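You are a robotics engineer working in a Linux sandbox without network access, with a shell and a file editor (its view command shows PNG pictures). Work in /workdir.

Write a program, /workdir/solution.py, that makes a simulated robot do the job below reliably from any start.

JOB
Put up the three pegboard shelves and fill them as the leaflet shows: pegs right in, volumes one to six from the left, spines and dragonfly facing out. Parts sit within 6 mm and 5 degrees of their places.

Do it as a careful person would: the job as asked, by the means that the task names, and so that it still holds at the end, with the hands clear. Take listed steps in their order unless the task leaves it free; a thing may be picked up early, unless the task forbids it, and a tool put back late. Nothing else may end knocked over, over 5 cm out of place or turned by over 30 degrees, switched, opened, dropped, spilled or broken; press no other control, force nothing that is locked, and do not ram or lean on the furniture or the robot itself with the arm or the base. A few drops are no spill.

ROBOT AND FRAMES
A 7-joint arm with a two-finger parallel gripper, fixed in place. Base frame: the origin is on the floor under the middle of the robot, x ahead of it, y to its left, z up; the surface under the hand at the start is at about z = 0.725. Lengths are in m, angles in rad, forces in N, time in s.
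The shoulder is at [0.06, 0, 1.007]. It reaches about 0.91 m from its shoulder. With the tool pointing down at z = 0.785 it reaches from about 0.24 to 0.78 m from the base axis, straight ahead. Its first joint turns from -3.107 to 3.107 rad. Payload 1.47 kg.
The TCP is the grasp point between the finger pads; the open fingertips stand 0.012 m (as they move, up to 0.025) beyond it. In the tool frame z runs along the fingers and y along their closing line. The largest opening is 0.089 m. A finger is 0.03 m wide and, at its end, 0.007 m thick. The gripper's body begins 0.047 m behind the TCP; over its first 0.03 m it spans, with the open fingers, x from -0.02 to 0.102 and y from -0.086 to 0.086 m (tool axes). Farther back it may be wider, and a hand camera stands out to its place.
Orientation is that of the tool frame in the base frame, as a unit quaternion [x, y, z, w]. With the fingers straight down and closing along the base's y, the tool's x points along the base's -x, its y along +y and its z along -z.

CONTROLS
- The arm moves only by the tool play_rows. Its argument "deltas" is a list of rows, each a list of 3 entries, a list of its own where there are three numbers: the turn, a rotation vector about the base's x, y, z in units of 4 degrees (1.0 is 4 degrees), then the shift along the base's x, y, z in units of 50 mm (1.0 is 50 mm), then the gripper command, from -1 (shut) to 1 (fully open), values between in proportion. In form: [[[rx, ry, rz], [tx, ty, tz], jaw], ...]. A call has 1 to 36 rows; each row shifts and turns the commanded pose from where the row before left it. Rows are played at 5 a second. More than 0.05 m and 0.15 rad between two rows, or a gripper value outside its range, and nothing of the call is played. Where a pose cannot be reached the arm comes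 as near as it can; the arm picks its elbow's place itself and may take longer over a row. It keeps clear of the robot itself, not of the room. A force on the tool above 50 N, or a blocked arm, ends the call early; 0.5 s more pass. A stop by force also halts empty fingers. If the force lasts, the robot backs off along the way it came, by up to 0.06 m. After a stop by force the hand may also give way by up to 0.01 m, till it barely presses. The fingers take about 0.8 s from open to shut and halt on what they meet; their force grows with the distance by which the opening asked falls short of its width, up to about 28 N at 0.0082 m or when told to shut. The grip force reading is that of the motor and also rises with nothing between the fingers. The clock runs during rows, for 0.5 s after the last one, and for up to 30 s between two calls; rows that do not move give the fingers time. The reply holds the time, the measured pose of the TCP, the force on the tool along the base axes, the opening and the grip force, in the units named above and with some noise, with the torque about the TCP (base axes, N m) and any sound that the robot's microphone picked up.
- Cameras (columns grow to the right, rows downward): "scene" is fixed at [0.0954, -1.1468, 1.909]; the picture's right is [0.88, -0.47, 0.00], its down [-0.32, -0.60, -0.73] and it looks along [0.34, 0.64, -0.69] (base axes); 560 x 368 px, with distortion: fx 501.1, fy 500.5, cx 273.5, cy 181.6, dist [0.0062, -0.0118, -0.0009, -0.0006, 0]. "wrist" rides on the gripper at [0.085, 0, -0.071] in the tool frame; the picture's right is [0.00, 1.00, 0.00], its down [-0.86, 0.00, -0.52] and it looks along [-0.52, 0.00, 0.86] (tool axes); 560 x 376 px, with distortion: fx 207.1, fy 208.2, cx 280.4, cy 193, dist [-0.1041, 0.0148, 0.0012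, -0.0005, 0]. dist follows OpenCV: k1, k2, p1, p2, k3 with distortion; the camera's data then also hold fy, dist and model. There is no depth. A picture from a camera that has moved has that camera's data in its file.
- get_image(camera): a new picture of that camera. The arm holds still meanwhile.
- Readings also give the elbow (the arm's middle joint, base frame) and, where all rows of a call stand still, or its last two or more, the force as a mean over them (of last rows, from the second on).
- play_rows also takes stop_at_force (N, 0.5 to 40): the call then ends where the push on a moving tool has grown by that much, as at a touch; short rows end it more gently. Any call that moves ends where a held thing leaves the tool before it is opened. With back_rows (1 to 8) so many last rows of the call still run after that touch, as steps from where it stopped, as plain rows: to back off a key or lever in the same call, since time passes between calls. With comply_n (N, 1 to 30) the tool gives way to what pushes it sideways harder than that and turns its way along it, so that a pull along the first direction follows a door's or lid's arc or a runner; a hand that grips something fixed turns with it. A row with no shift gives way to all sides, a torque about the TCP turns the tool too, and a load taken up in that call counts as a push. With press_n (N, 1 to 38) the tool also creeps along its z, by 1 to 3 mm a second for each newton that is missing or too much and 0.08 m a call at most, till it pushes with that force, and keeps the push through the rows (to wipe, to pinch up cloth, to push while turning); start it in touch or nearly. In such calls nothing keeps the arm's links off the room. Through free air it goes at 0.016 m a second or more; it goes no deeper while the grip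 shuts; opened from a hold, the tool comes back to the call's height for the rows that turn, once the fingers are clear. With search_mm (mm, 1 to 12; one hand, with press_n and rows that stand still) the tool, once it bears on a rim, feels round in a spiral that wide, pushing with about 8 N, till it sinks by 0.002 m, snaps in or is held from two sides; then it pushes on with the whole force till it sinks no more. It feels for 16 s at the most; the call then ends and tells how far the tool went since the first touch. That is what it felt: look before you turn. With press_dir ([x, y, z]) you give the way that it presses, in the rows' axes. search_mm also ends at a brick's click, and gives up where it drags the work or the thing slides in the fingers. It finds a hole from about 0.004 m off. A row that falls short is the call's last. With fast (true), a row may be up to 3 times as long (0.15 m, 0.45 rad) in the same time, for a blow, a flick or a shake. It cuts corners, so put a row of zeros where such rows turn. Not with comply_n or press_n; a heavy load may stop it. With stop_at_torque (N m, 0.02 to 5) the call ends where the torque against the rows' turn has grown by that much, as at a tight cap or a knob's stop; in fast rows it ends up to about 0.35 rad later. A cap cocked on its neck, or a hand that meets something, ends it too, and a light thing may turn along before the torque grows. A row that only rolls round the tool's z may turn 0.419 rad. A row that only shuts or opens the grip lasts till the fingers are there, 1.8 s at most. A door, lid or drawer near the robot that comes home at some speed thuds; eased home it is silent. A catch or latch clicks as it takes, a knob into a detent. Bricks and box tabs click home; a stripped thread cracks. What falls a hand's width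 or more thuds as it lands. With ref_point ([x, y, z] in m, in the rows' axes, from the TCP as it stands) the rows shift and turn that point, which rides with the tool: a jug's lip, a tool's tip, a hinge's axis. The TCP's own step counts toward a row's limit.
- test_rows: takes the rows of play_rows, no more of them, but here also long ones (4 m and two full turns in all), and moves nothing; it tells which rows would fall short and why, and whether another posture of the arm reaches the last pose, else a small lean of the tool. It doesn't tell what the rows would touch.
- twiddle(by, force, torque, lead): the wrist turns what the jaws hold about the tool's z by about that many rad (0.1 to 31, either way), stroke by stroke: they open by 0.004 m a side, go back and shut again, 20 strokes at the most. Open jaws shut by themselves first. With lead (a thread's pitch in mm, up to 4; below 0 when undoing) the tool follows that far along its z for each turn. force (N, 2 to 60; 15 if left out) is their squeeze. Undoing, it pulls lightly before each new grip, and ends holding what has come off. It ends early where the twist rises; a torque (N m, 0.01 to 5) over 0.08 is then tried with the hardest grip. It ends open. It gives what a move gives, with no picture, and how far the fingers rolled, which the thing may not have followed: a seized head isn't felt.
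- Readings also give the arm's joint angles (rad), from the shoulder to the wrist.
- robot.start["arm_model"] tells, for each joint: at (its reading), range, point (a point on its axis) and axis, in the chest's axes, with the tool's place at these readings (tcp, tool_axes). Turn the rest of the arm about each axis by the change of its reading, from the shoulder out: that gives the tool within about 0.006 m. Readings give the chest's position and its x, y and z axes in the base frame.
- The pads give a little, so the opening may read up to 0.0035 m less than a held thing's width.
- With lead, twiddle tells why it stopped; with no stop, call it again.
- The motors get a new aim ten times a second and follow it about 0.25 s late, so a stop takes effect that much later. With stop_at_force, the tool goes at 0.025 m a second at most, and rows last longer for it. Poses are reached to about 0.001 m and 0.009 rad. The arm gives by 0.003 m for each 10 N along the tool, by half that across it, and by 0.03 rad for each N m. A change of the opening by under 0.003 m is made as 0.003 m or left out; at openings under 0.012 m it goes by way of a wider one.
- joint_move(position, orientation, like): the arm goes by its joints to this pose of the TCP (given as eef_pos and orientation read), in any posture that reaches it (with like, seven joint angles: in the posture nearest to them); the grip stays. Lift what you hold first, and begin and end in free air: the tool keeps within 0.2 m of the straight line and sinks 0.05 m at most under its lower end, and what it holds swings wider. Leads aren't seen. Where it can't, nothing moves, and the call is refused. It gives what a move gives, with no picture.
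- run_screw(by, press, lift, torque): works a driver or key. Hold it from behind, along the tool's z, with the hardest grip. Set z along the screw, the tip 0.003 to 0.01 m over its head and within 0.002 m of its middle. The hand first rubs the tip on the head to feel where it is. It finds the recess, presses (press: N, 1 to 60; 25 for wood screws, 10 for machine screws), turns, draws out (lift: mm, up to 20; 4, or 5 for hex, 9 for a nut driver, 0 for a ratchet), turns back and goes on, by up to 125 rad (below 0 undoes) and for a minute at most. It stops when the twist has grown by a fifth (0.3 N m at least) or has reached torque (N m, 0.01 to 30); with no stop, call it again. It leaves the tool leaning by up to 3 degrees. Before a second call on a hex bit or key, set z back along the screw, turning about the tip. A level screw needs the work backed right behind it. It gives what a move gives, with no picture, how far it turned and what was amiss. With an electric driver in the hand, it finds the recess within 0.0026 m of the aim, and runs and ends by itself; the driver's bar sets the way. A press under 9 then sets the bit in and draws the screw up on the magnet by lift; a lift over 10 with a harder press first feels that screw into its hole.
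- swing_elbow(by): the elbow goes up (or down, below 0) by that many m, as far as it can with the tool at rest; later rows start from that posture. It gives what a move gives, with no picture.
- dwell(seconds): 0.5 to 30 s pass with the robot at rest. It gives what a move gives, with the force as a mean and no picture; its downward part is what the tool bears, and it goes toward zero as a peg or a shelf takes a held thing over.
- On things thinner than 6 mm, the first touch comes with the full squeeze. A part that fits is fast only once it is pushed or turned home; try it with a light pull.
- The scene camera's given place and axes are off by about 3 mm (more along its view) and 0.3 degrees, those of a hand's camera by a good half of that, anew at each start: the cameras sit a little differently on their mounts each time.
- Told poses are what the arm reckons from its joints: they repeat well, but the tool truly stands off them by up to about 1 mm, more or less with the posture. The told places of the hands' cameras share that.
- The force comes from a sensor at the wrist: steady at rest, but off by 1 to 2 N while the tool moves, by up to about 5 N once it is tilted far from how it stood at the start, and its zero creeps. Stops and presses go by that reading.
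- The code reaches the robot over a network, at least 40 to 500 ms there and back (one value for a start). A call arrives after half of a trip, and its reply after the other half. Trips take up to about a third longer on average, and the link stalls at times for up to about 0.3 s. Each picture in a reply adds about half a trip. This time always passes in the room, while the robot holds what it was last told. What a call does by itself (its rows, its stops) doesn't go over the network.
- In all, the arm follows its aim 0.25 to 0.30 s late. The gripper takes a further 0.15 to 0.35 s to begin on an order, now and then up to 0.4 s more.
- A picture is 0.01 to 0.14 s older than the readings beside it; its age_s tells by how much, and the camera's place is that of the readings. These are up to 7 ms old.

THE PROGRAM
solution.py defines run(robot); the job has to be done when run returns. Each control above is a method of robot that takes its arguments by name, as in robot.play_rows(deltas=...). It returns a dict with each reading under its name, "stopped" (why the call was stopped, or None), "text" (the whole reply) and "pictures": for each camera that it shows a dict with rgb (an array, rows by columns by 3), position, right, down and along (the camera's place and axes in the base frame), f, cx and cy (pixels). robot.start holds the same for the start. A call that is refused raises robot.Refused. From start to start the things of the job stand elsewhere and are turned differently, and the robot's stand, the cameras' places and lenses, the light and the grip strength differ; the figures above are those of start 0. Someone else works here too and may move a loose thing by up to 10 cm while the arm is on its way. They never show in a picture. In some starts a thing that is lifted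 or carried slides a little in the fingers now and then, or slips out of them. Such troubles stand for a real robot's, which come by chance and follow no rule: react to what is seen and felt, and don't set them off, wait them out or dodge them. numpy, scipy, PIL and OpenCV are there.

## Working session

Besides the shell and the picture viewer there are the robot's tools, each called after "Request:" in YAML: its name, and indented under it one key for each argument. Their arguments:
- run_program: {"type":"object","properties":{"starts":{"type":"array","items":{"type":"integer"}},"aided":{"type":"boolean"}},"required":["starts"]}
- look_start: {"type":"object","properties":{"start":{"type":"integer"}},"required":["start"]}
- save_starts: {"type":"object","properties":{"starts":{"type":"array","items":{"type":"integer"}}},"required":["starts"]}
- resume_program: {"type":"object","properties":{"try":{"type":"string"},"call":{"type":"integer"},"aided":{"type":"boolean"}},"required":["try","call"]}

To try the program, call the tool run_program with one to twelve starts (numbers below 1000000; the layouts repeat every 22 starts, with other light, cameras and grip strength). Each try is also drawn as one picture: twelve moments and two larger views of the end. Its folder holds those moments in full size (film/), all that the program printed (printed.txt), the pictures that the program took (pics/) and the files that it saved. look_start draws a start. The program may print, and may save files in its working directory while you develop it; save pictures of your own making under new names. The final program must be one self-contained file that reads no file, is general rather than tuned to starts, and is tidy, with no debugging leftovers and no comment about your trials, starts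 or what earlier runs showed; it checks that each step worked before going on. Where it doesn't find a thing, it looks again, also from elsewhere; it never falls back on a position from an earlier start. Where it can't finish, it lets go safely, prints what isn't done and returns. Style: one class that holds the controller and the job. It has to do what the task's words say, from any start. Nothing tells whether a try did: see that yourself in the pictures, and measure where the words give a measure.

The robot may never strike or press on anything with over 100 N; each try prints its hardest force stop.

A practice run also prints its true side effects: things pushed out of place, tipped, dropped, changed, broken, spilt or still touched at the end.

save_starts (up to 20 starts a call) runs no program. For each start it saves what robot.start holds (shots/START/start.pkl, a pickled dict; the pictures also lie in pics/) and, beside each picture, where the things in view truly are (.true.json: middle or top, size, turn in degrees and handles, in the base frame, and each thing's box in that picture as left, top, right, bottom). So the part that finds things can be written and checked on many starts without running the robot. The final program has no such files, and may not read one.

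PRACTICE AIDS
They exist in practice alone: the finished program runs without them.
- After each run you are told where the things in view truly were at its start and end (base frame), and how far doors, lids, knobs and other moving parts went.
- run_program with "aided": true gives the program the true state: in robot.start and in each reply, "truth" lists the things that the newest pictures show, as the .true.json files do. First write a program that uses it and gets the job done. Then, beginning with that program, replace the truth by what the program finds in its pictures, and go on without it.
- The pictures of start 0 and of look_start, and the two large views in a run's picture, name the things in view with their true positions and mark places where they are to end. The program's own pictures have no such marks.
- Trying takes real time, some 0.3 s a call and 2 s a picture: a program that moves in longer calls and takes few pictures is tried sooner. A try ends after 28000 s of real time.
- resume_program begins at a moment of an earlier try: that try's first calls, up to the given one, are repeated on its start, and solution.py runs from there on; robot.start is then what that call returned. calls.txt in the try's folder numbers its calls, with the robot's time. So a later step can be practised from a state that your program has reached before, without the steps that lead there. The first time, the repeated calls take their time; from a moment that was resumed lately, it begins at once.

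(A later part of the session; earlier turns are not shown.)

```bash
cd /workdir && cat build.py && cat src/a_head.py
```

```text
import dev,sys,re
s=dev.source()
if len(sys.argv)>1 and sys.argv[1]=='final':
    s=''.join(l for l in s.splitlines(True) if not l.rstrip().endswith('#D'))
    s=re.sub(r'\n{4,}','\n\n\n',s)
elif len(sys.argv)>1: s+=open(sys.argv[1]).read()
compile(s,'solution.py','exec'); open('/workdir/solution.py','w').write(s); print(len(s.splitlines()),'lines')
"""Puts up three pegboard shelves and fills them as the leaflet shows.

Everything is found with the wrist camera by fitting edge models of the parts.
Motions are planned against a world of boxes, and each step is checked by eye
or by touch before the next one begins.

A pose is a 4x4 matrix. A box is a pose whose last row holds its half sizes.
A part's own frame lies at its middle and matches the pegboard's frame when
the part is in its place: x into the pegboard, y to the left, z up.
"""
import functools
import heapq
import itertools
from types import SimpleNamespace as Record

import cv2
import numpy as np
from scipy.optimize import linear_sum_assignment
from scipy.spatial.transform import Rotation

MM = 0.001
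DEG = np.pi / 180
TABLE = 0.725
TABLE_EDGE = -0.618
CELL = 0.002
VOXEL = 0.004
OPENING = 0.0889
CRUISE = 0.93
PAD = 0.009
LEVER = 0.3
SAG = 2 * DEG
WRIST = 0.275
EASY_REACH = 0.665
FULL_REACH = 0.72
ARM_MARGIN = 0.008
EX, EY, EZ = np.eye(3)


def unit(v):
    return v / (np.linalg.norm(v, axis=-1, keepdims=True) + 1e-12)


def shift(x=0.0, y=0.0, z=0.0):
    T = np.eye(4)
    T[:3, 3] = x if np.ndim(x) else (x, y, z)
    return T


def turn(rotvec):
    T = np.eye(4)
    T[:3, :3] = Rotation.from_rotvec(rotvec).as_matrix()
    return T


def inverse(T):
    out = np.eye(4)
    out[:3, :3] = T[:3, :3].T
    out[:3, 3] = -T[:3, :3].T @ T[:3, 3]
    return out


def twisted(T, twist):
    """The pose shifted by twist[:3] and turned about its origin by twist[3:]."""
    out = turn(twist[3:]) @ T
    out[:3, 3] = T[:3, 3] + twist[:3]
    return out


def twist_between(A, B):
    return np.r_[B[:3, 3] - A[:3, 3], Rotation.from_matrix(B[:3, :3] @ A[:3, :3].T).as_rotvec()]


def carried(T, points):
    return points @ T[:3, :3].T + T[:3, 3]


def heading(T):
    return np.arctan2(T[1, 0], T[0, 0])


def slant(tilt, yaw=0.0):
    """The tool leaning from straight down toward the yaw, camera on the far side."""
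    return turn(EZ * yaw) @ turn(-EY * tilt) @ np.diag([1.0, -1.0, -1.0, 1.0])


def attitude(down):
    """The least turn that makes a direction point down."""
    axis = np.cross(down, -EZ)
    return turn((unit(axis) if axis.any() else EX) * np.arccos(-unit(down)[2]))


def moved(T, x=0.0, y=0.0, z=0.0):
    return shift(x, y, z) @ T


def raised(T, height):
    """The pose, lifted to the height if it is lower."""
    return moved(T, z=max(0.0, height - T[2, 3]))


def boxes_mm(*spans):
    """Boxes from rows of x0, x1, y0, y1, z0, z1 in mm."""
    spans = np.array(spans, float).reshape(-1, 3, 2) * MM
    out = np.tile(np.eye(4), (len(spans), 1, 1))
    out[:, :3, 3] = spans.mean(2)
    out[:, 3, :3] = np.abs(np.diff(spans)[..., 0]) / 2
    return out


def posed(T, boxes):
    """The boxes carried to a pose, or to each of a stack of poses."""
    T = T[..., None, :, :]
    out = np.empty(np.broadcast_shapes(T.shape, boxes.shape))
    out[..., :3, :] = T[..., :3, :3] @ boxes[..., :3, :]
    out[..., :3, 3] += T[..., :3, 3]
    out[..., 3, :] = boxes[..., 3, :]
    return out


def corners(box):
    return carried(box, np.array(list(itertools.product((-1, 1), repeat=3))) * box[3, :3])


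def box_gaps(first, second, far=0.05):
    """For each box of second, its least distance from the boxes of first, up to far."""
    first = first.reshape(-1, 4, 4)
    offset = np.einsum('bji,abj->abi', second[:, :3, :3], first[:, None, :3, 3] - second[:, :3, 3])
    rough = np.linalg.norm(np.maximum(np.abs(offset) - second[:, 3, :3], 0), axis=2)
    a, b = np.nonzero(rough - np.linalg.norm(first[:, 3, :3], axis=1)[:, None] < far)
    t, ha, hb = offset[a, b], first[a, 3, :3], second[b, 3, :3]
    R = second[b, :3, :3].transpose(0, 2, 1) @ first[a, :3, :3]
    A = np.abs(R)
    along_b = np.abs(t) - hb - np.einsum('nij,nj->ni', A, ha)
    along_a = np.abs(np.einsum('nij,ni->nj', R, t)) - ha - np.einsum('nij,ni->nj', A, hb)
    u, v = [1, 2, 0], [2, 0, 1]
    across = (np.abs(t[:, v, None] * R[:, u] - t[:, u, None] * R[:, v])
              - hb[:, u, None] * A[:, v] - hb[:, v, None] * A[:, u]
              - ha[:, None, u] * A[:, :, v] - ha[:, None, v] * A[:, :, u])
    gap = np.where(A < 0.9999, across / np.sqrt(np.maximum(1 - R * R, 1e-6)), -1).max((1, 2), initial=-1)
    for along in (along_a, along_b):
        apart = np.linalg.norm(np.maximum(along, 0), axis=1)
        gap = np.maximum(gap, np.where(apart > 0, apart, along.max(1, initial=-1)))
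    out = np.full(len(second), far)
    np.minimum.at(out, b, gap)
    return out


def sight(eye, points, boxes):
    """What share of the way from the eye to each of the points is free of the boxes."""
    origin = np.einsum('bji,bj->bi', boxes[:, :3, :3], eye - boxes[:, :3, 3])[:, None]
    ray = (points - eye) @ boxes[:, :3, :3] + 1e-12
    reach = boxes[:, None, 3, :3] / np.abs(ray)
    enter, leave = (-origin / ray - reach).max(2), (-origin / ray + reach).min(2)
    return np.where((enter < leave) & (enter > 0), enter, 1).min(0, initial=1)


def edge(a, b, n1, n2, smooth=False, step=6.0):
    """Samples of an edge given in mm: point, direction, two face normals, smoothness."""
    a, b = np.array(a, float), np.array(b, float)
    count = max(1, int(round(np.linalg.norm(b - a) / step)))
    points = a + (np.arange(count)[:, None] + 0.5) / count * (b - a)
    return np.c_[points * MM, np.tile(np.r_[unit(b - a), n1, n2, smooth], (count, 1))]


def showing(edges, toward, least):
    """Which edge samples show from the given directions, and along which lines they then run."""
    first, second, smooth = (edges[:, 6:9] * toward).sum(1), (edges[:, 9:12] * toward).sum(1), edges[:, 12] > 0
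    contour = unit(np.cross(edges[:, 6:9] + edges[:, 9:12], toward))
    return (np.where(smooth, first * second < 0, np.maximum(first, second) > least),
            np.where(smooth[:, None], contour, edges[:, 3:6]))


def outline(points, normal, step=6.0):
    """Edge samples of a closed figure drawn on a face."""
    return np.vstack([edge(a, b, normal, normal, step=step) for a, b in zip(points, np.roll(points, -1, 0))])


def prism(profile, depth, step=6.0):
    """Edge samples of a profile (y, z; anticlockwise) drawn out along x."""
    ring = np.c_[np.zeros(len(profile)), profile]
    following = np.roll(ring, -1, 0)
    normals = unit(np.cross(following - ring, EX))
    end, parts = EX * depth / 2, []
    for a, b, n, before in zip(ring, following, normals, np.roll(normals, 1, 0)):
        parts.append(edge(a - end, a + end, n, before, n @ before > 0.9, step))
        parts += [edge(a + side * end, b + side * end, n, side * EX, step=step) for side in (-1, 1)]
    return np.vstack(parts)


def cuboid(x, y, z, step=6.0):
    return prism(np.array([(-y, -z), (y, -z), (y, z), (-y, z)]) / 2, x, step)


def lathe(profile, sides=24, step=4.0):
    """Edge samples of a profile (radius, z; from the foot up) turned about z."""
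    profile = np.array(profile, float)
    slopes = unit(np.diff(profile, axis=0))
    half, parts = np.pi / sides, []

    def at(angle, radius, z):
        return np.array([radius * np.cos(angle), radius * np.sin(angle), z])

    for angle, k in itertools.product(np.arange(sides) * 2 * half, range(1, len(slopes))):
        (dr0, dz0), (dr, dz) = slopes[k - 1], slopes[k]
        parts.append(edge(at(angle - half, *profile[k]), at(angle + half, *profile[k]),
                          at(angle, dz0, -dr0), at(angle, dz, -dr), dr0 * dr + dz0 * dz > 0.7, 20))
        if abs(dz) > 0.1:
            parts.append(edge(at(angle, *profile[k]), at(angle, *profile[k + 1]),
                              at(angle - half, dz, -dr), at(angle + half, dz, -dr), True, step))
    return np.vstack(parts)


def circle(radius, count):
    angles = np.arange(count) * 2 * np.pi / count
    return radius * np.c_[np.cos(angles), np.sin(angles)]


def grid_mm(xs, ys, zs):
    return np.array(list(itertools.product(xs, ys, zs)), float) * MM


def mark(xs, ys, zs, plain_zs, normal, contrast):
    """A print on a face: points on it, points beside it, the face's normal, and by how much the print is lighter."""
    return grid_mm(xs, ys, zs), grid_mm(xs, ys, plain_zs), normal, contrast


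def part_kind(size, edges, patches, top=None, yaws=(0,), slack=(6, 5), rest=None, height=None, marks=()):
    """A kind of part, given in mm and degrees.

    patches: surface points and their normal, by name, for colour checks.
    marks: the prints that tell which way round it is.
    top: height, length and width of the rectangle that it shows from above.
    yaws, slack: the turns to try at a spot, and the range of the fit from each.
    rest, height: its attitude and the height of its middle as it is handed out.
    """
    x, y, z = np.array(size) / 2
    return Record(half=np.array([x, y, z]) * MM, box=boxes_mm((-x, x, -y, y, -z, z)), edges=edges, patches=patches,
                  top=top and np.array(top) * MM, yaws=np.array(yaws) * DEG, slack=(slack[0] * MM, slack[1] * DEG),
                  rest=np.eye(4) if rest is None else rest, height=(height or z) * MM, marks=marks)


def board_kind(length, groove):
    notch = [(-11, -8), (-6, -3), (6, -3), (11, -8)]
    profile = [(y + dy, z) for y in (-groove, groove) for dy, z in notch]
    profile += [(length / 2, -8), (length / 2, 8), (-length / 2, 8), (-length / 2, -8)]
    return part_kind((105, length, 16), prism(np.array(profile, float), 105, 8),
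                     {'body': (grid_mm([-52], range(-60, 61, 15), [2]), -EX)}, top=(111, length, 16), yaws=(0, 180),
                     slack=(6, 2), rest=turn(-EZ * np.pi / 2) @ turn(EY * np.pi / 2), height=58.5)


def book_edges():
    """The covers, which are open at the fore-edge, and the three faces of the page block."""
    covers = cuboid(90, 22, 130, 8)
    parts = [covers[(covers[:, 0] < 0.0449) | (np.abs(covers[:, 4]) < 0.5)]]
    for s in (-1, 1):
        parts += [edge((-42.5, y, 63 * s), (43, y, 63 * s), s * EZ, s * EZ, step=5) for y in (-9, 9)]
        parts += [edge((-42.5, -8, 63 * s), (-42.5, 8, 63 * s), s * EZ, s * EZ, step=2.5),
                  edge((43, -8, 63 * s), (43, 8, 63 * s), s * EZ, EX, step=2),
                  edge((43, 9 * s, -63), (43, 9 * s, 63), EX, EX, step=8)]
    return np.vstack(parts)


QUARTER = np.linspace(0, np.pi / 2, 15)
CORE = grid_mm((-6, 0, 6), (-6, 0, 6), [0])
KINDS = {
    'peg': part_kind(
        (147, 19, 19), lathe([(0, -73.5), (7.3, -73.5), (9.5, -70), (9.5, 70), (7.3, 73.5), (0, 73.5)],
                             step=8)[:, [2, 0, 1, 5, 3, 4, 8, 6, 7, 11, 9, 10, 12]],
        {'body': (grid_mm(range(-60, 61, 15), [0], [0]), None)}, top=(21, 147, 19), slack=(6, 3), height=21),
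    'short board': board_kind(150, 40),
    'long board': board_kind(290, 120),
    'book': part_kind(
        (90, 22, 130),
        book_edges(),
        {'body': (grid_mm(range(-35, 36, 10), (-3, 3), [63]), EZ),
         'left': (grid_mm((-35, -20, 20, 35), [11], (-20, 0, 45, 55)), EY),
         'right': (grid_mm((-35, -20, 20, 35), [-11], (-20, 0, 45, 55)), -EY),
         'spine': (grid_mm([-45], (-4, 0, 4), range(-30, 56, 8)), -EX),
         'pages': (grid_mm([43], (-4, 0, 4), range(-30, 56, 8)), EX)}, top=(128, 86, 19),
        marks=(mark([-45], (-3, 0, 3), (32, 36, 40, 44, -52, -55, -58), (-32, -36, -40, -44, 52, 55, 58), -EX, 0.2),
               mark(range(-26, 27, 3), [-11], (28, 30, 32), (0, 42, 46), -EY, 0.12))),
    'bookend': part_kind(
        (48, 40, 80), prism(np.vstack([(-20, -40), np.c_[40 * np.cos(QUARTER) - 20, 80 * np.sin(QUARTER) - 40]]), 48, 5),
        {'body': (np.vstack([CORE * 2 - (0, 0.002, z) for z in (0, 0.02)]), None)},
        yaws=range(0, 360, 30), slack=(14, 17)),
    'frame': part_kind(
        (22, 68, 88),
        np.vstack([cuboid(22, 68, 88, 5),
                   outline([(-11, -27.5, -37.5), (-11, 27.5, -37.5), (-11, 27.5, 37.5), (-11, -27.5, 37.5)], -EX)]),
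        {'body': (grid_mm((-4, 4), range(-24, 25, 12), [44]), EZ)}, top=(88, 68, 22), yaws=(90, 270),
        marks=(mark([-11], (-14, -11, -8, 8, 11, 14), (2, 4, 8, 10), (-8, -6, 19, 21), -EX, -0.1),)),
    'vase': part_kind(
        (46, 46, 95), lathe([(0, -47.5), (16.5, -47.5), (22.7, -34), (23, -10), (10.7, 22), (10.7, 43), (11.5, 47),
                             (8, 47.5), (0, 0)]),
        {'body': (np.vstack([CORE * 2 - (0, 0, z) for z in (0.01, 0.025)]), None)}, slack=(16, 0)),
    'plant': part_kind(
        (49, 49, 80), lathe([(0, -40), (18.5, -40), (24.7, 10), (0, 10)]),
        {'body': (CORE * 2 - (0, 0, 0.025), None), 'leaves': (CORE + (0, 0, 0.028), None)}, slack=(16, 0)),
}


def grasp(point, tilt, yaw, width, cost):
    """A way to hold a part, given in mm and degrees: the tool's pose in the part's frame."""
    return Record(T=shift(np.array(point) * MM) @ slant(tilt * DEG, yaw * DEG), width=width * MM, cost=cost)


def lead(tilt):
    """How far, in mm, a finger's foremost corner stands ahead of the TCP."""
    return 24 * np.sin(tilt * DEG) + 15.5 * np.cos(tilt * DEG)


def board_grasps(offsets):
    """Holds by the front edge, with the fingers on the two faces."""
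    return [Record(T=shift(x * MM, y * MM) @ turn(EZ * yaw * DEG) @ turn(EY * np.pi / 2) @ turn(EZ * roll * DEG),
                   width=0.016, cost=abs(yaw) / 40 + abs(y) / 25 + cost)
            for x, cost in ((-23, 0), (-37, 1.5)) for y in offsets for yaw in (0, 15, -15, 30, -30) for roll in (90, -90)]


# The holds with which a part can be put in its place.
FINAL_GRASPS = {
    'peg': [grasp((-17, 0, 13), tilt, 0, 19, abs(tilt - 48) / 15) for tilt in (40, 48, 56)],
    'short board': board_grasps([0]),
    'long board': board_grasps([0, -20, 20, -40, 40]),
    'book': [grasp((-15 - lead(tilt), 0, z), tilt, 0, 22, abs(tilt - 25) / 40 + (z - 34) / 15)
             for tilt in (5, 18, 30, 45, 58) for z in (34, 46)],
    'bookend': [grasp((-17 * way, -1, z), tilt, 90 - 90 * way, 39, abs(tilt - 56) / 30 + (z + 6) / 15)
                for way in (1, -1) for tilt, z in ((45, -6), (56, -6), (68, -6), (45, 4), (56, 4), (68, 2), (75, 4))],
    'frame': [grasp((-5, 0, z), tilt, 0, 68, abs(tilt - 52) / 30 + z / 20) for tilt in (52, 62) for z in (2, 16)],
    'vase': [grasp((-4, 0, z), tilt, 0, 22, cost) for tilt, z, cost in ((50, 46, 0), (60, 42, 0.3), (72, 38, 0.8),
                                                                        (38, 48, 0.3))],
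    'plant': [grasp((-7, 0, z), tilt, 0, 48, cost) for tilt, z, cost in ((55, 0, 0), (65, -2, 0.3), (42, 2, 0.3))],
}
# Where else a part may be pinched: the fingers' closing line, the width along it, and the pads' middle with its cost.
PINCHES = {
    'peg': [(EY, 19, {(0, 0, 0): 0})],
    'short board': [(EZ, 16, {(0, 0, 0): 0, (-25, 0, 0): 0.5, (25, 0, 0): 0.5, (0, -50, 0): 1, (0, 50, 0): 1})],
    'long board': [(EZ, 16, {(x, y, 0): abs(y) / 25 + 0.3 for x in (-20, 20) for y in (-30, 0, 30)})],
    'book': [(EY, 22, {(x, 0, z): abs(x) / 50 + {0: 0, 42: 0.6, 65: 3}[abs(z)]
                       for x in (-26, 0, 26) for z in (-42, 0, 42, 65)})],
    'bookend': [(EX, 48, {(0, -4, -12): 0, (0, -5, 8): 0.7}), (EY, 39, {(0, -1, -14): 0.7, (0, -2, 4): 2})],
    'frame': [(EY, 68, {(0, 0, 0): 0, (0, 0, 22): 0.4, (0, 0, -22): 0.4}),
              (EX, 22, {(0, 0, 0): 0, (0, 0, 22): 0.4, (0, -22, 22): 1, (0, 22, 22): 1})],
    'vase': [(EY, 23, {(0, 0, 39): 0.3}), (EY, 46, {(0, 0, -12): 0.6})],
    'plant': [(EY, 48, {(0, 0, -4): 0})],
}
# How far, in degrees and either way, the closing fingers may turn and tip a part that cannot be taken square.
TWISTS = {'book': ((12, 0), (24, 0), (20, 12), (28, 22)), 'bookend': ((14, 0), (26, 0)), 'frame': ((12, 0), (24, 0))}
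# Where a part is set down when the fingers have no room at its place, to be pushed home from there:
# mm toward the pegboard, mm along its own y, and the cost.
STANDOFFS = {'book': ((-34, 0, 3), (-42, 0, 4)), 'bookend': ((0, 30, 3), (-20, 30, 5))}
# By how much the fingers open wider than a part: if there is room, and where there is little.
ROOMS = (0.016, 0.010, 0.006)
# Where, in turn, a peg's tip feels for its hole: to the left and up.
PECKS = np.vstack([(0, 0), circle(2.6, 4)[[3, 1, 0, 2]], circle(5, 10)]) * MM
# Turns about its own z that leave a part looking the same.
SYMMETRY = {'peg': 2, 'short board': 2, 'long board': 2, 'vase': 18, 'plant': 18}
# The directions that can point down when a part rests on a level surface.
STANCES = dict.fromkeys(KINDS, (-EZ, EZ, -EX, EX, -EY, EY)) | {
    'peg': (-EZ,), 'bookend': (-EZ, -EY, -EX, EX, unit(EY + 0.28 * EZ)), 'vase': (-EZ, EX, unit(EX + 0.2 * EZ)),
    'plant': (-EZ, unit(EX - 0.12 * EZ))}
# The stances by way of which a fallen part is stood up, by their cost.
STOPOVERS = {'book': {9: (EX, -EX), 18: (EZ,)}, 'frame': {9: (EX, EY, -EY), 18: (EZ, -EX)}, 'bookend': {9: (-EY, EX, -EX)}}
# The top edges of the pegboard's feet, against which a lying slab can be tipped up; x points over the foot.
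KERBS = [shift(-0.162, y * MM, 0.008) @ turn(EZ * yaw * DEG) for y, yaw in ((135, -90), (95, 90), (-95, -90), (-135, 90))]
# How the tool may lean and be rolled, in degrees, as it drags a thing.
DRAG_LEANS = ((0, 0), (20, 0), (0, 180), (20, 180), (40, 0), (55, 0), (68, 0))
# Half turns that leave the box round a part as it is, and the parts whose outline they keep.
FLIPS = [np.eye(4)] + [turn(axis * np.pi) for axis in (EX, EY, EZ)]
SLABS = ('book', 'frame', 'short board', 'long board')
ROUND = ('vase', 'plant')
# The directions into which edges in space are sorted.
LINES = np.vstack([np.c_[circle(np.cos(rise * DEG), count), np.full(count, np.sin(rise * DEG))][:used]
                   for rise, count, used in ((0, 24, 12), (25, 14, 14), (52, 9, 9), (90, 1, 1))])
ALL_MOVES = np.diag([0.004] * 3 + [4 * DEG] * 3)
COVERS = {f'volume {k + 1}': np.log(colour) for k, colour in enumerate(
    ((45, 65, 125), (50, 95, 62), (145, 45, 45), (205, 195, 165), (35, 115, 115), (95, 62, 45)))}
PALE_VOLUME = 'volume 4'

# The leaflet, step by step: name, kind, place of the middle in the pegboard's frame (mm), turn (degrees).
LEAFLET = (
    [(f'peg {k + 1}', 'peg', (-37.5, y, z), 0)
     for k, (y, z) in enumerate(((280, 165), (200, 165), (120, 85), (-120, 85), (-200, 245), (-280, 245)))]
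    + [('long board', 'long board', (-53.5, 0, 97.5), 0), ('left board', 'short board', (-53.5, 240, 177.5), 0),
       ('right board', 'short board', (-53.5, -240, 257.5), 0), ('left bookend', 'bookend', (-53, 90, 145.5), 0)]
    + [(f'volume {k + 1}', 'book', (-53, 58 - 23.2 * k, 170.5), 0) for k in range(6)]
    + [('right bookend', 'bookend', (-53, -90, 145.5), 180), ('plant', 'plant', (-53.5, -240, 305.5), 0),
       ('frame', 'frame', (-38, 270, 229.5), 0), ('vase', 'vase', (-58.4, 200, 233), 0)])

HOLE_ROWS = 85 + 80 * np.arange(3)
HOLE_COLUMNS = 80 * np.arange(8) - 280
PEGBOARD_EDGES = np.vstack([outline(np.c_[np.zeros(12), circle(10.2, 12) + (y, z)], -EX)
                            for y in HOLE_COLUMNS for z in HOLE_ROWS])

# The fixed surroundings in the pegboard's frame: the pegboard, its two feet, the wall to its left
# with the window sill, the wall behind it, and the leaflet's easel.
FURNITURE = np.concatenate([
    boxes_mm((0, 40, -320, 320, 0, 331), (-206, 0, 94, 136, 0, 8), (-206, 0, -136, -94, 0, 8),
             (-1500, 400, 494, 700, 0, 1200), (-1500, -375, 412, 500, 135, 195), (130, 400, -1200, 500, 0, 1200)),
    posed(shift(-0.125, 0, 0) @ turn(EY * 37 * DEG), boxes_mm((0, 120, -820, -315, 0, 330)))])
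TABLE_TOP = boxes_mm((TABLE_EDGE / MM - 2, 400, -1500, 800, -125, 0))
# The room that parts may take up before they have been seen.
CLUTTER = boxes_mm((-620, 100, -600, 490, 0, 135))
# What holds a peg or a board as it is handed out, in the part's frame.
HOLDERS = {'peg': boxes_mm((-47, -33, -27, 27, -21, -4), (33, 47, -27, 27, -21, -4)),
           'short board': boxes_mm((24, 58.5, -17, 17, -21, -8), (24, 58.5, -17, 17, 8, 21)),
           'long board': boxes_mm((24, 58.5, -80, 80, -21, -8), (24, 58.5, -80, 80, 8, 21))}
# Flat areas that have not the table's colour: the mat, and the floor beyond the table's front edge.
NOT_TABLE = boxes_mm((-620, 130, -1200, -508, 0, 3), (-1500, -612, -1200, 500, -2, 1))

# The robot's own stand, shoulder and post, and its links as (joint that carries it, joint at its origin,
# joint axes that are its y and z, extent).
OWN_BASE = boxes_mm((-200, 190, -170, 170, 0, 745), (-30, 150, -90, 90, 745, 930), (-150, -65, 125, 215, 745, 1800))
ARM_LINKS = [(3, 3, 3, 4, (-60, 60, -100, 100, -60, 60)), (4, 4, 5, 4, (-52, 52, -52, 52, -330, -130)),
             (4, 4, 5, 4, (-48, 48, -92, 92, -130, 48)), (5, 4, 5, 6, (-122, 45, -48, 48, -70, 45))]
# How far, in m, a way through the air may be drawn up and in toward the robot.
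DETOURS = ((0, 0), (0.03, 0.03), (0, 0.08), (0.07, 0.07), (0.03, 0.15), (0.12, 0.04), (0.12, 0.15), (0.2, 0.2))
# From where the table, a shelf and a single thing are looked at: degrees round them and from above.
TABLE_SIDES = ((-55, 35), (-55, 12), (0, 5), (55, 12), (55, 35), (0, 40))
SHELF_SIDES = ((-35, 30), (-20, 55), (0, 20), (20, 55), (35, 30))
CLOSE_SIDES = ((-50, 38), (0, 45), (50, 38))
SETBACKS = 30
HAND_MARGINS = np.array([1.5, 1.5, 2] * 2 + [4] * 8) * MM
CAMERA = np.array([0.085, 0, -0.071])


def hand_boxes(width):
    """The gripper in the tool frame at an opening: six finger boxes, then its body, then the camera."""
    w = width / MM / 2
    tip = np.interp(2 * w, (0, 22, 44, 66, 89), (25, 24.2, 22, 18, 12))
    wide = np.interp(2 * w, (0, 22, 44, 89), (50, 60, 70, 86))
    fingers = [span for s in (-1, 1) for span in (
        (-15.5, 15.5, s * w, s * (w + 7.5), tip - 12, tip),
        (-15.5, 15.5, s * w, s * (w + 13), tip - 42, tip - 12),
        (-12, 12, s * (w + 1), s * (w + 20), -50, tip - 42))]
    return boxes_mm(*fingers, (-9, 9, -w - 33, w + 33, -60, tip - 55), (-9, 9, -wide, wide, -88, -52),
                    (-25, 25, -50, 50, -70, -47), (-37, 37, -50, 50, -155, -70), (-60, -37, -18, 18, -122, -84),
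                    (-42, 42, -56, 42, -235, -155), (35, 90, -12, 12, -132, -95), (76, 107, -22, 22, -102, -66))


@functools.lru_cache(maxsize=None)
def downs(kind):
    """Directions in a part's frame that stand for all ways in which it can lean."""
    if kind == 'peg':
        return np.insert(circle(1, 48)[:13], 1, 0, axis=1)
    if kind in ROUND:
        return np.insert(circle(1, 36)[:19, ::-1], 0, 0, axis=1)
    count = 500 if kind in SLABS else 220
    z, angle = np.linspace(-1, 1, count), np.arange(count) * np.pi * (3 - np.sqrt(5))
    found = np.c_[np.sqrt(1 - z * z)[:, None] * np.c_[np.cos(angle), np.sin(angle)], z]
    return found[(found[:, :2] >= 0).all(1)] if kind in SLABS else found


def body_gap(hold, kind):
    """How far the gripper's body stays off the box round the part that it holds."""
    return box_gaps(posed(hold.T, hand_boxes(hold.width)[7:]), KINDS[kind].box)[0]


@functools.lru_cache(maxsize=None)
def grasps(kind, final):
    """The final holds of a kind, or those and its pinches from all sides, each as deep as the gripper allows."""
    found = [hold for hold in FINAL_GRASPS[kind] if body_gap(hold, kind) > 0.003]
    for line, width, middles in () if final else PINCHES[kind]:
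        for middle, angle, roll in itertools.product(middles, np.arange(0, 360, 15) * DEG, (0, np.pi)):
            T = shift(np.array(middle) * MM) @ turn(line * angle) @ turn(np.cross(EY, line) * np.pi / 2) @ turn(EZ * roll)
            holds = (Record(T=T @ shift(z=-PAD - back), width=width * MM, cost=middles[middle] + 15 * back)
                     for back in np.arange(0, 0.021 if middle != (0, 0, 0) or width > 30 else 0.04, 0.004))
            found += itertools.islice((hold for hold in holds if body_gap(hold, kind) > 0.009), 1)
    return found


@functools.lru_cache(maxsize=None)
def scoops(kind):
    """The ways to take a lying slab by a free rim: one finger goes under the rim and lifts it before the two shut.

    up: the face that lies uppermost. entry: the tool's pose at the rim. lean: how the slab is moved by the lifting.
    """
    half, found = KINDS[kind].half, []
    thick, axes = 2 * half.min(), np.vstack([np.eye(3), -np.eye(3)])
    for up, into, aside, overlap, roll in itertools.product(axes, axes, (0, -0.025, 0.025), (0.026, 0.019, 0.013), (1, -1)):
        if 2 * half @ np.abs(up) > thick or up @ into:
            continue
        across, hinge = np.cross(up, into), (into - up) * half
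        rim = (-into - up) * half + across * aside
        T = shift(rim + up * thick / 2 + into * (overlap - 0.024))
        T[:3, :3] = np.c_[across * roll, up * roll, into]
        hold = Record(T=T, width=thick)
        for angle in np.arange(0, 41, 10) * DEG:
            lean = shift(hinge) @ turn(across * angle) @ shift(-hinge)
            width = (overlap - 0.003) * np.tan(angle) + thick / np.cos(angle)
            entry = moved(lean @ T, rim - carried(lean, rim) + lean[:3, :3] @ up * (width - thick) / 2)
            found.append(Record(hold=hold, up=up, entry=entry, lean=lean, width=width,
                                cost=0.1 / overlap - 3.4 + 40 * abs(aside) + angle))
    return found
```

```bash
cd /workdir && cat src/b_init.py
```

```text
class ShelfJob:
    """The arm's controller, the eye and the job itself. A step that fails raises RuntimeError."""

    def __init__(self, robot):
        self.robot = robot
        self.random = np.random.default_rng(0)
        self.mount = np.eye(4)
        self.cast = np.zeros(3)
        self.masks = {}
        self.board = None
        self.fixed = np.concatenate([boxes_mm((190, 1200, -1500, 800, 600, TABLE / MM)), OWN_BASE])
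        self.things = []
        self.stuck = set()
        self.held = None
        self.doubt = None
        self.parkings = 0
        self.jaw = 1.0
        self.read_arm(robot.start)
        self.note(robot.start)
        self.planned = self.q

    # -------------------------------------------------------------- kinematics

    def read_arm(self, start):
        model = start['arm_model']
        chest = np.eye(4)
        chest[:3] = np.c_[np.transpose(start['chest axes']), start['chest position']]
        self.joints_at, self.limits = np.array(model['at']), np.array(model['range']).T
        self.points = carried(chest, np.array(model['point']))
        self.axes = unit(np.array(model['axis']) @ chest[:3, :3].T)
        self.screws = np.zeros((7, 4, 4))
        self.screws[:, :3, :3] = np.cross(np.eye(3), self.axes[:, None])
        self.screws[:, :3, 3] = np.cross(self.points, self.axes)
        self.tool_at = chest @ shift(model['tcp']) @ turn(
            Rotation.from_matrix(np.transpose(model['tool_axes'])).as_rotvec())
        links = []
        for _, origin, y, z, span in ARM_LINKS:
            frame = shift(self.points[origin])
            frame[:3, :3] = np.c_[np.cross(self.axes[y], self.axes[z]), self.axes[y], self.axes[z]]
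            links.append(posed(frame, boxes_mm(span)))
        self.link_boxes = links

    def chain(self, q):
        """The motion of each link for a stack of postures."""
        angle = (np.atleast_2d(q) - self.joints_at).T[..., None, None]
        steps = (np.eye(4) + np.sin(angle) * self.screws[:, None]
                 + (1 - np.cos(angle)) * (self.screws @ self.screws)[:, None])
        return np.array(list(itertools.accumulate(steps, np.matmul)))

    def tool_of(self, q):
        return self.chain(q)[6] @ self.tool_at

    def jacobian(self, q):
        links = self.chain(q)
        tool = links[6] @ self.tool_at
        axes = np.einsum('jnab,jb->nja', links[..., :3, :3], self.axes)
        points = np.einsum('jnab,jb->nja', links[..., :3, :3], self.points) + links[..., :3, 3].swapaxes(0, 1)
        return tool, np.concatenate([np.cross(axes, tool[:, None, :3, 3] - points), LEVER * axes], 2).swapaxes(1, 2)

    def solve(self, T, q, rounds):
        """Steps a stack of postures toward a tool pose by the least joint motion; tells which got there."""
        for _ in range(rounds + 1):
            tool, J = self.jacobian(q)
            miss = np.c_[T[:3, 3] - tool[:, :3, 3],
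                         LEVER * Rotation.from_matrix(T[:3, :3] @ tool[:, :3, :3].swapaxes(1, 2)).as_rotvec()]
            there = np.linalg.norm(miss, axis=1) < 0.0005
            if there.all():
                break
            step = (J.swapaxes(1, 2) @ np.linalg.solve(J @ J.swapaxes(1, 2) + 1e-4 * np.eye(6), miss[..., None]))[..., 0]
            step *= np.minimum(1, 0.4 / (np.abs(step).max(1, keepdims=True) + 1e-9))
            q = np.clip(q + step, self.limits[0] + 0.04, self.limits[1] - 0.04)
        return q, there

    def strain(self, q):
        """A cost for postures near a joint's end, near a singularity or with the elbow swung far out."""
        room = np.minimum(q - self.limits[0], self.limits[1] - q)
        weakest = np.linalg.svd(self.jacobian(q)[1], compute_uv=False)[:, -1]
        return (6 * np.maximum(0.35 - room, 0).sum(1) + 40 * np.maximum(0.075 - weakest, 0)
                + 0.8 * np.maximum(np.abs(q[:, 2]) - 0.6, 0) + 2 * np.maximum(-0.9 - q[:, 1], 0))

    def arm_boxes(self, q):
        links = self.chain(q)
        return np.concatenate([posed(links[entry[0]], box) for entry, box in zip(ARM_LINKS, self.link_boxes)], 1)

    # ------------------------------------------------------------------ motion

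    def note(self, reply):
        self.T = shift(reply['eef_pos']) @ turn(Rotation.from_quat(reply['orientation']).as_rotvec())
        self.q = np.array(reply['joint angles'], float)
        self.force = np.array(reply['wrist_force'], float)
        self.width = reply['gripper_width']
        self.stopped = reply['stopped']
        self.reply = reply  #D
        return reply

    def row(self, twist=np.zeros(6)):
        return [(twist[3:] / (4 * DEG)).tolist(), (twist[:3] / 0.05).tolist(), self.jaw]

    def play(self, rows, **options):
        self.note(self.robot.play_rows(deltas=rows, **options))
        self.log('play', len(rows), options)  #D
        return not self.stopped

    def glide(self, path, step=0.03, **options):
        """Goes through the tool poses without a halt; false if something stopped the move."""
        poses = self.swept([self.T, *path], step)
        rows = [self.row(twist_between(a, b)) for a, b in zip(poses, poses[1:])]
        return all(self.play(rows[k:k + 36], **options) for k in range(0, len(rows), 36))

    def move(self, *path, **options):
        """Goes from one tool pose to the next in straight lines; false if something stopped the move."""
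        return all(self.glide([goal], **options) for goal in path)

    def arrive(self, T, step=0.03):
        """Moves to a pose in free air and takes out what is left of the error."""
        def distance():
            return np.linalg.norm(twist_between(self.T, T) * (1, 1, 1, 0.1, 0.1, 0.1))

        if distance() > 0.003 and not self.move(T, step=step):
            return False
        return distance() < 0.001 or self.move(twisted(self.T, 0.7 * twist_between(self.T, T)))

    def set_jaws(self, width):
        jaw = float(np.clip(2 * width / OPENING - 1, -1, 1))
        if jaw != self.jaw:
            self.jaw = jaw
            self.play([self.row()])
            for _ in range(2):
                if width > 0 and abs(self.width - width) > 0.003:
                    self.play([self.row()] * 2)

    def swing(self, q):
        """A joint move to a posture; false if it was refused or stopped."""
        T = self.tool_of(q)[0]
        try:
            self.note(self.robot.joint_move(position=T[:3, 3].tolist(), like=q.tolist(),
                                            orientation=Rotation.from_matrix(T[:3, :3]).as_quat().tolist()))
        except self.robot.Refused:
            self.log('refused', q.round(2), T[:3, 3].round(3))  #D
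            return False
        self.log('swing', 'like', q.round(2), 'off', np.abs(q - self.q).max().round(2))  #D
        return not self.stopped

    def look(self):
        reply = self.robot.get_image(camera='wrist')
        self.truth = reply.get('truth')  #D
        self.audit()  #D
        return self.view_from(reply['pictures']['wrist'])

    # --------------------------------------------------------------- clearance

    def world(self, *left_out):
        """All boxes but those of the given things, each with its thing's name if that may be set aside."""
        things = [thing for thing in self.things if thing.T is not None and thing is not self.held
                  and not any(thing is other for other in left_out)]
        return Record(boxes=np.concatenate([self.fixed] + [posed(thing.T, thing.shape.box) for thing in things]),
                      owners=[None] * len(self.fixed)
                      + [thing.name if thing.movable and thing.name not in self.stuck else None for thing in things])

    @staticmethod
    def swept(path, step=0.015):
        poses = [path[0]]
        for start, goal in zip(path, path[1:]):
            way = twist_between(start, goal)
            count = int(max(np.linalg.norm(way[:3]), np.linalg.norm(way[3:]) * LEVER) / step) + 1
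            poses += [twisted(start, way * (k + 1) / count) for k in range(count)]
        return np.array(poses)

    @staticmethod
    def judge(boxes, world, need=0.0):
        """What the boxes would touch (None stands for anything fixed), and a cost for near misses."""
        gaps = box_gaps(boxes, world.boxes, np.max(need) + 0.015) - need
        return {world.owners[k] for k in np.nonzero(gaps < 0)[0]}, float((1 - np.maximum(gaps, 0) / 0.015).sum())

    def hand_clash(self, path, width, world):
        hand = hand_boxes(width)
        hand[:, 3, :3] += HAND_MARGINS[:, None]
        return self.judge(posed(self.swept(path), hand), world)

    def airborne(self):
        """The hand and its load as boxes in the tool frame."""
        load = [posed(self.held.grip, self.held.shape.box)] if self.held else []
        return np.concatenate([hand_boxes(self.width)] + load)

    def follow(self, q, path):
        """The postures that rows along a path lead through, for a stack of first postures."""
        trail, fine = [], np.ones(len(q), bool)
        for T in self.swept(path, 0.03):
            before = q
            q, there = self.solve(T, q, 4)
            fine &= there & (np.abs(q - before).max(1) < 0.4)
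            trail.append(q)
            if not fine.any():
                break
        return np.stack(trail, 1), fine

    def trail_cost(self, trail, world):
        touched, near = self.judge(self.arm_boxes(trail), world, ARM_MARGIN)
        return touched, self.strain(trail).max() + 0.3 * near

    def postures(self, path, world, draws=40):
        """Postures at a path's first pose from which rows can follow it, as (blockers, cost, posture)."""
        key = max(path, key=lambda T: np.linalg.norm(carried(T, -0.25 * EZ) - self.points[1]))
        place = next(k for k, T in enumerate(path) if T is key)
        seeds = self.random.uniform([-0.7, -0.3, -0.5, 0.7, -2.9, -1.2, -2.5], [0.7, 0.8, 0.5, 2.0, 2.9, 2.0, 2.5],
                                    (draws, 7))
        seeds[::4, 4] *= 0.2
        seeds[:, 0] += np.arctan2(*(carried(key, -0.2 * EZ) - self.points[0])[1::-1])
        q, there = self.solve(key, np.vstack([self.q, self.planned, seeds]), 30)
        if not there.any():
            return []
        trail, fine = self.follow(q[there], path[place::-1])
        if not fine.any():
            return []
        trail, fine = self.follow(trail[fine, -1], path)
        trail, found = trail[fine], []
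        for each in trail:
            touched, cost = self.trail_cost(each, world)
            if None not in touched:
                found.append((touched, cost + 0.1 * np.abs(each[0] - self.q).sum(), each[0]))
        return sorted(found, key=lambda entry: 10 * len(entry[0]) + entry[1])

    @staticmethod
    def leeway(boxes, world, wanted):
        """The clearance to keep from each box of the world: as wanted, or less where the boxes are nearer already."""
        gaps = box_gaps(boxes, world.boxes)
        return np.minimum(wanted, np.minimum(0.7 * gaps, gaps - 0.001))

    def joint_line_clear(self, a, b, world, needs):
        line = np.linspace(a, b, int(np.abs(b - a).max() / 0.05) + 2)
        return not (self.judge(posed(self.tool_of(line), self.airborne()), world, needs[0])[0]
                    or self.judge(self.arm_boxes(line), world, needs[1])[0])

    def joint_route(self, goal, world):
        """Postures that lead to the goal by clear straight lines in joint space, or None."""
        ends = np.array([self.q, goal])
        needs = (self.leeway(posed(self.tool_of(ends), self.airborne()), world, 0.025),
                 self.leeway(self.arm_boxes(ends), world, 2 * ARM_MARGIN))
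        if self.joint_line_clear(*ends, world, needs):
            return [goal]
        for count in (1,) * 40 + (2,) * 80:
            share = np.linspace(0, 1, count + 2)[1:-1, None] if count == 1 else np.array([[0.1], [0.9]])
            vias = ends[0] + share * (ends[1] - ends[0]) + self.random.normal(0, 0.2, (count, 7))
            vias[:, 1] -= self.random.uniform(0.1, 0.8)
            vias[:, 3] += self.random.uniform(-0.4, 0.4)
            route = [self.q, *np.clip(vias, self.limits[0] + 0.15, self.limits[1] - 0.15), goal]
            if self.strain(np.array(route[1:-1])).max() < 3 and all(
                    self.joint_line_clear(a, b, world, needs) for a, b in zip(route, route[1:])):
                return route[1:]
        return None

    def next_leg(self, goal):
        """As much of the joint line to the goal as keeps the tool near its own straight line."""
        for share in (1, 0.7, 0.5, 0.35, 0.25):
            end = self.q + share * (goal - self.q)
            places = self.tool_of(np.linspace(self.q, end, 15))[:, :3, 3]
            if (np.linalg.norm(places - np.linspace(places[0], places[-1], 15), axis=1).max() < 0.14
                    and places[:, 2].min() > places[[0, -1], 2].min() - 0.035):
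                break
        return end

    def travel(self, goal, world):
        """Goes to a posture by joint moves, with a new route wherever the arm takes up another posture than asked."""
        route = self.joint_route(goal, world)
        for _ in range(20):
            if not route:
                return route is not None
            leg = self.next_leg(route[0])
            if not self.swing(leg):
                break
            if np.abs(self.q - leg).max() > 0.3:
                route = self.joint_route(goal, world)
            elif np.allclose(leg, route[0]):
                route = route[1:]
        return False

    def rows_cost(self, path, world):
        """What it costs the arm to follow a path by rows from its present posture; infinite if it cannot."""
        trail, fine = self.follow(self.q[None], [self.T] + path)
        touched, cost = self.trail_cost(trail[0], world) if fine[0] else (True, 0)
        return np.inf if touched else cost

    def routes(self, A, B, boxes, world):
        """The arcs round the shoulder on which boxes on the tool get clear from one pose to another, lowest first."""
        centre = shift(*self.points[0, :2])
        bearings = [np.arctan2(*(T[:2, 3] - centre[:2, 3])[::-1]) for T in (A, B)]
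        start, end = (turn(-EZ * bearing) @ inverse(centre) @ T for bearing, T in zip(bearings, (A, B)))
        ways = [twist_between(start, end)]
        angle = np.linalg.norm(ways[0][3:])
        if angle > 1.8:
            ways.append(np.r_[ways[0][:3], ways[0][3:] * (1 - 2 * np.pi / angle)])
        need = self.leeway(posed(np.array([A, B]), boxes), world, 0.03)
        count = 2 if np.linalg.norm(twist_between(A, B) * (1, 1, 1, LEVER, LEVER, LEVER)) < 0.15 else 8
        for (up, inward), way in itertools.product(DETOURS, ways):
            shares = np.arange(1, count + 1) / count
            route = [centre @ turn(EZ * np.interp(share, (0, 1), bearings))
                     @ moved(twisted(start, way * share), -inward * bump, 0, up * bump)
                     for share, bump in zip(shares, np.minimum(1, 4 * np.minimum(shares, 1 - shares)))]
            if not self.judge(posed(self.swept([A] + route, 0.025), boxes), world, need)[0]:
                yield route

    def go_by_rows(self, path, around, limit):
        """Goes to a path's first pose by rows, if that is clear and leaves the arm fit for the rest."""
        world, best = self.world(), None
        for route in itertools.islice(self.routes(self.T, path[0], self.airborne(), world), 5):
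            cost = max(self.rows_cost(route, world), self.rows_cost(route + path, around))
            if cost < limit:
                best, limit = route, cost - 0.5
                if cost < 1:
                    break
        if best is None:
            return False
        arrived = self.glide(best, 0.032 if self.held else 0.042)
        self.check_load()
        return arrived and self.rows_cost(path, around) < limit + 2.5

    def go_by_joints(self, path, around):
        """Goes to a path's first pose by joint moves, trying one sort of posture after another."""
        tried = []
        for touched, cost, q in self.postures(path, around, 160):
            if touched or len(tried) > 3 or any(np.abs(q - other).max() < 0.5 for other in tried):
                continue
            tried.append(q)
            arrived = self.travel(q, self.world())
            self.check_load()
            if arrived and self.rows_cost(path, around) < cost + 1.5:
                return True
        return False

    def rise(self, height):
        """Lifts the tool, and draws it in where the arm would be too stretched; false if it cannot."""
        world, inward = self.world(), unit((self.points[1] - self.T[:3, 3]) * (1, 1, 0))
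        need = np.minimum(self.leeway(posed(self.T, self.airborne()), world, 0.0), -0.002)
        for way in (EZ, unit(EZ + 0.5 * inward), unit(EZ + 1.5 * inward), inward):
            goal = moved(self.T, way * height)
            if (not self.judge(posed(self.swept([self.T, goal])[1:], self.airborne()), world, need)[0]
                    and self.rows_cost([goal], world) < 8):
                return self.move(goal, step=0.02)
        return False

    def go_to_start(self, path, thing=None):
        """Brings the tool to a path's first pose, in a posture from which rows can follow the path with the thing.

        A load goes by rows if it can. Joint moves need more room, so where refused they begin and end higher up.
        """
        around, inward = self.world(thing), unit((self.points[1] - path[0][:3, 3]) * (1, 1, 0))
        if self.go_by_rows(path, around, 7 if self.held else 1) or self.go_by_joints(path, around):
            return
        for height, back in ((0.06, 0.02), (0.1, 0.08), (0.16, 0.02), (0.2, 0.1)):
            entry = [moved(path[0], height * EZ + back * inward)] + path
            if self.T[2, 3] < TABLE + 0.4:
                self.rise(0.06)
                self.check_load()
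            if self.go_by_rows(path, around, 4):
                return
            if self.go_by_joints(entry, around) and self.move(path[0]):
                return
        self.check_load()
        raise RuntimeError('the arm found no way there')
```

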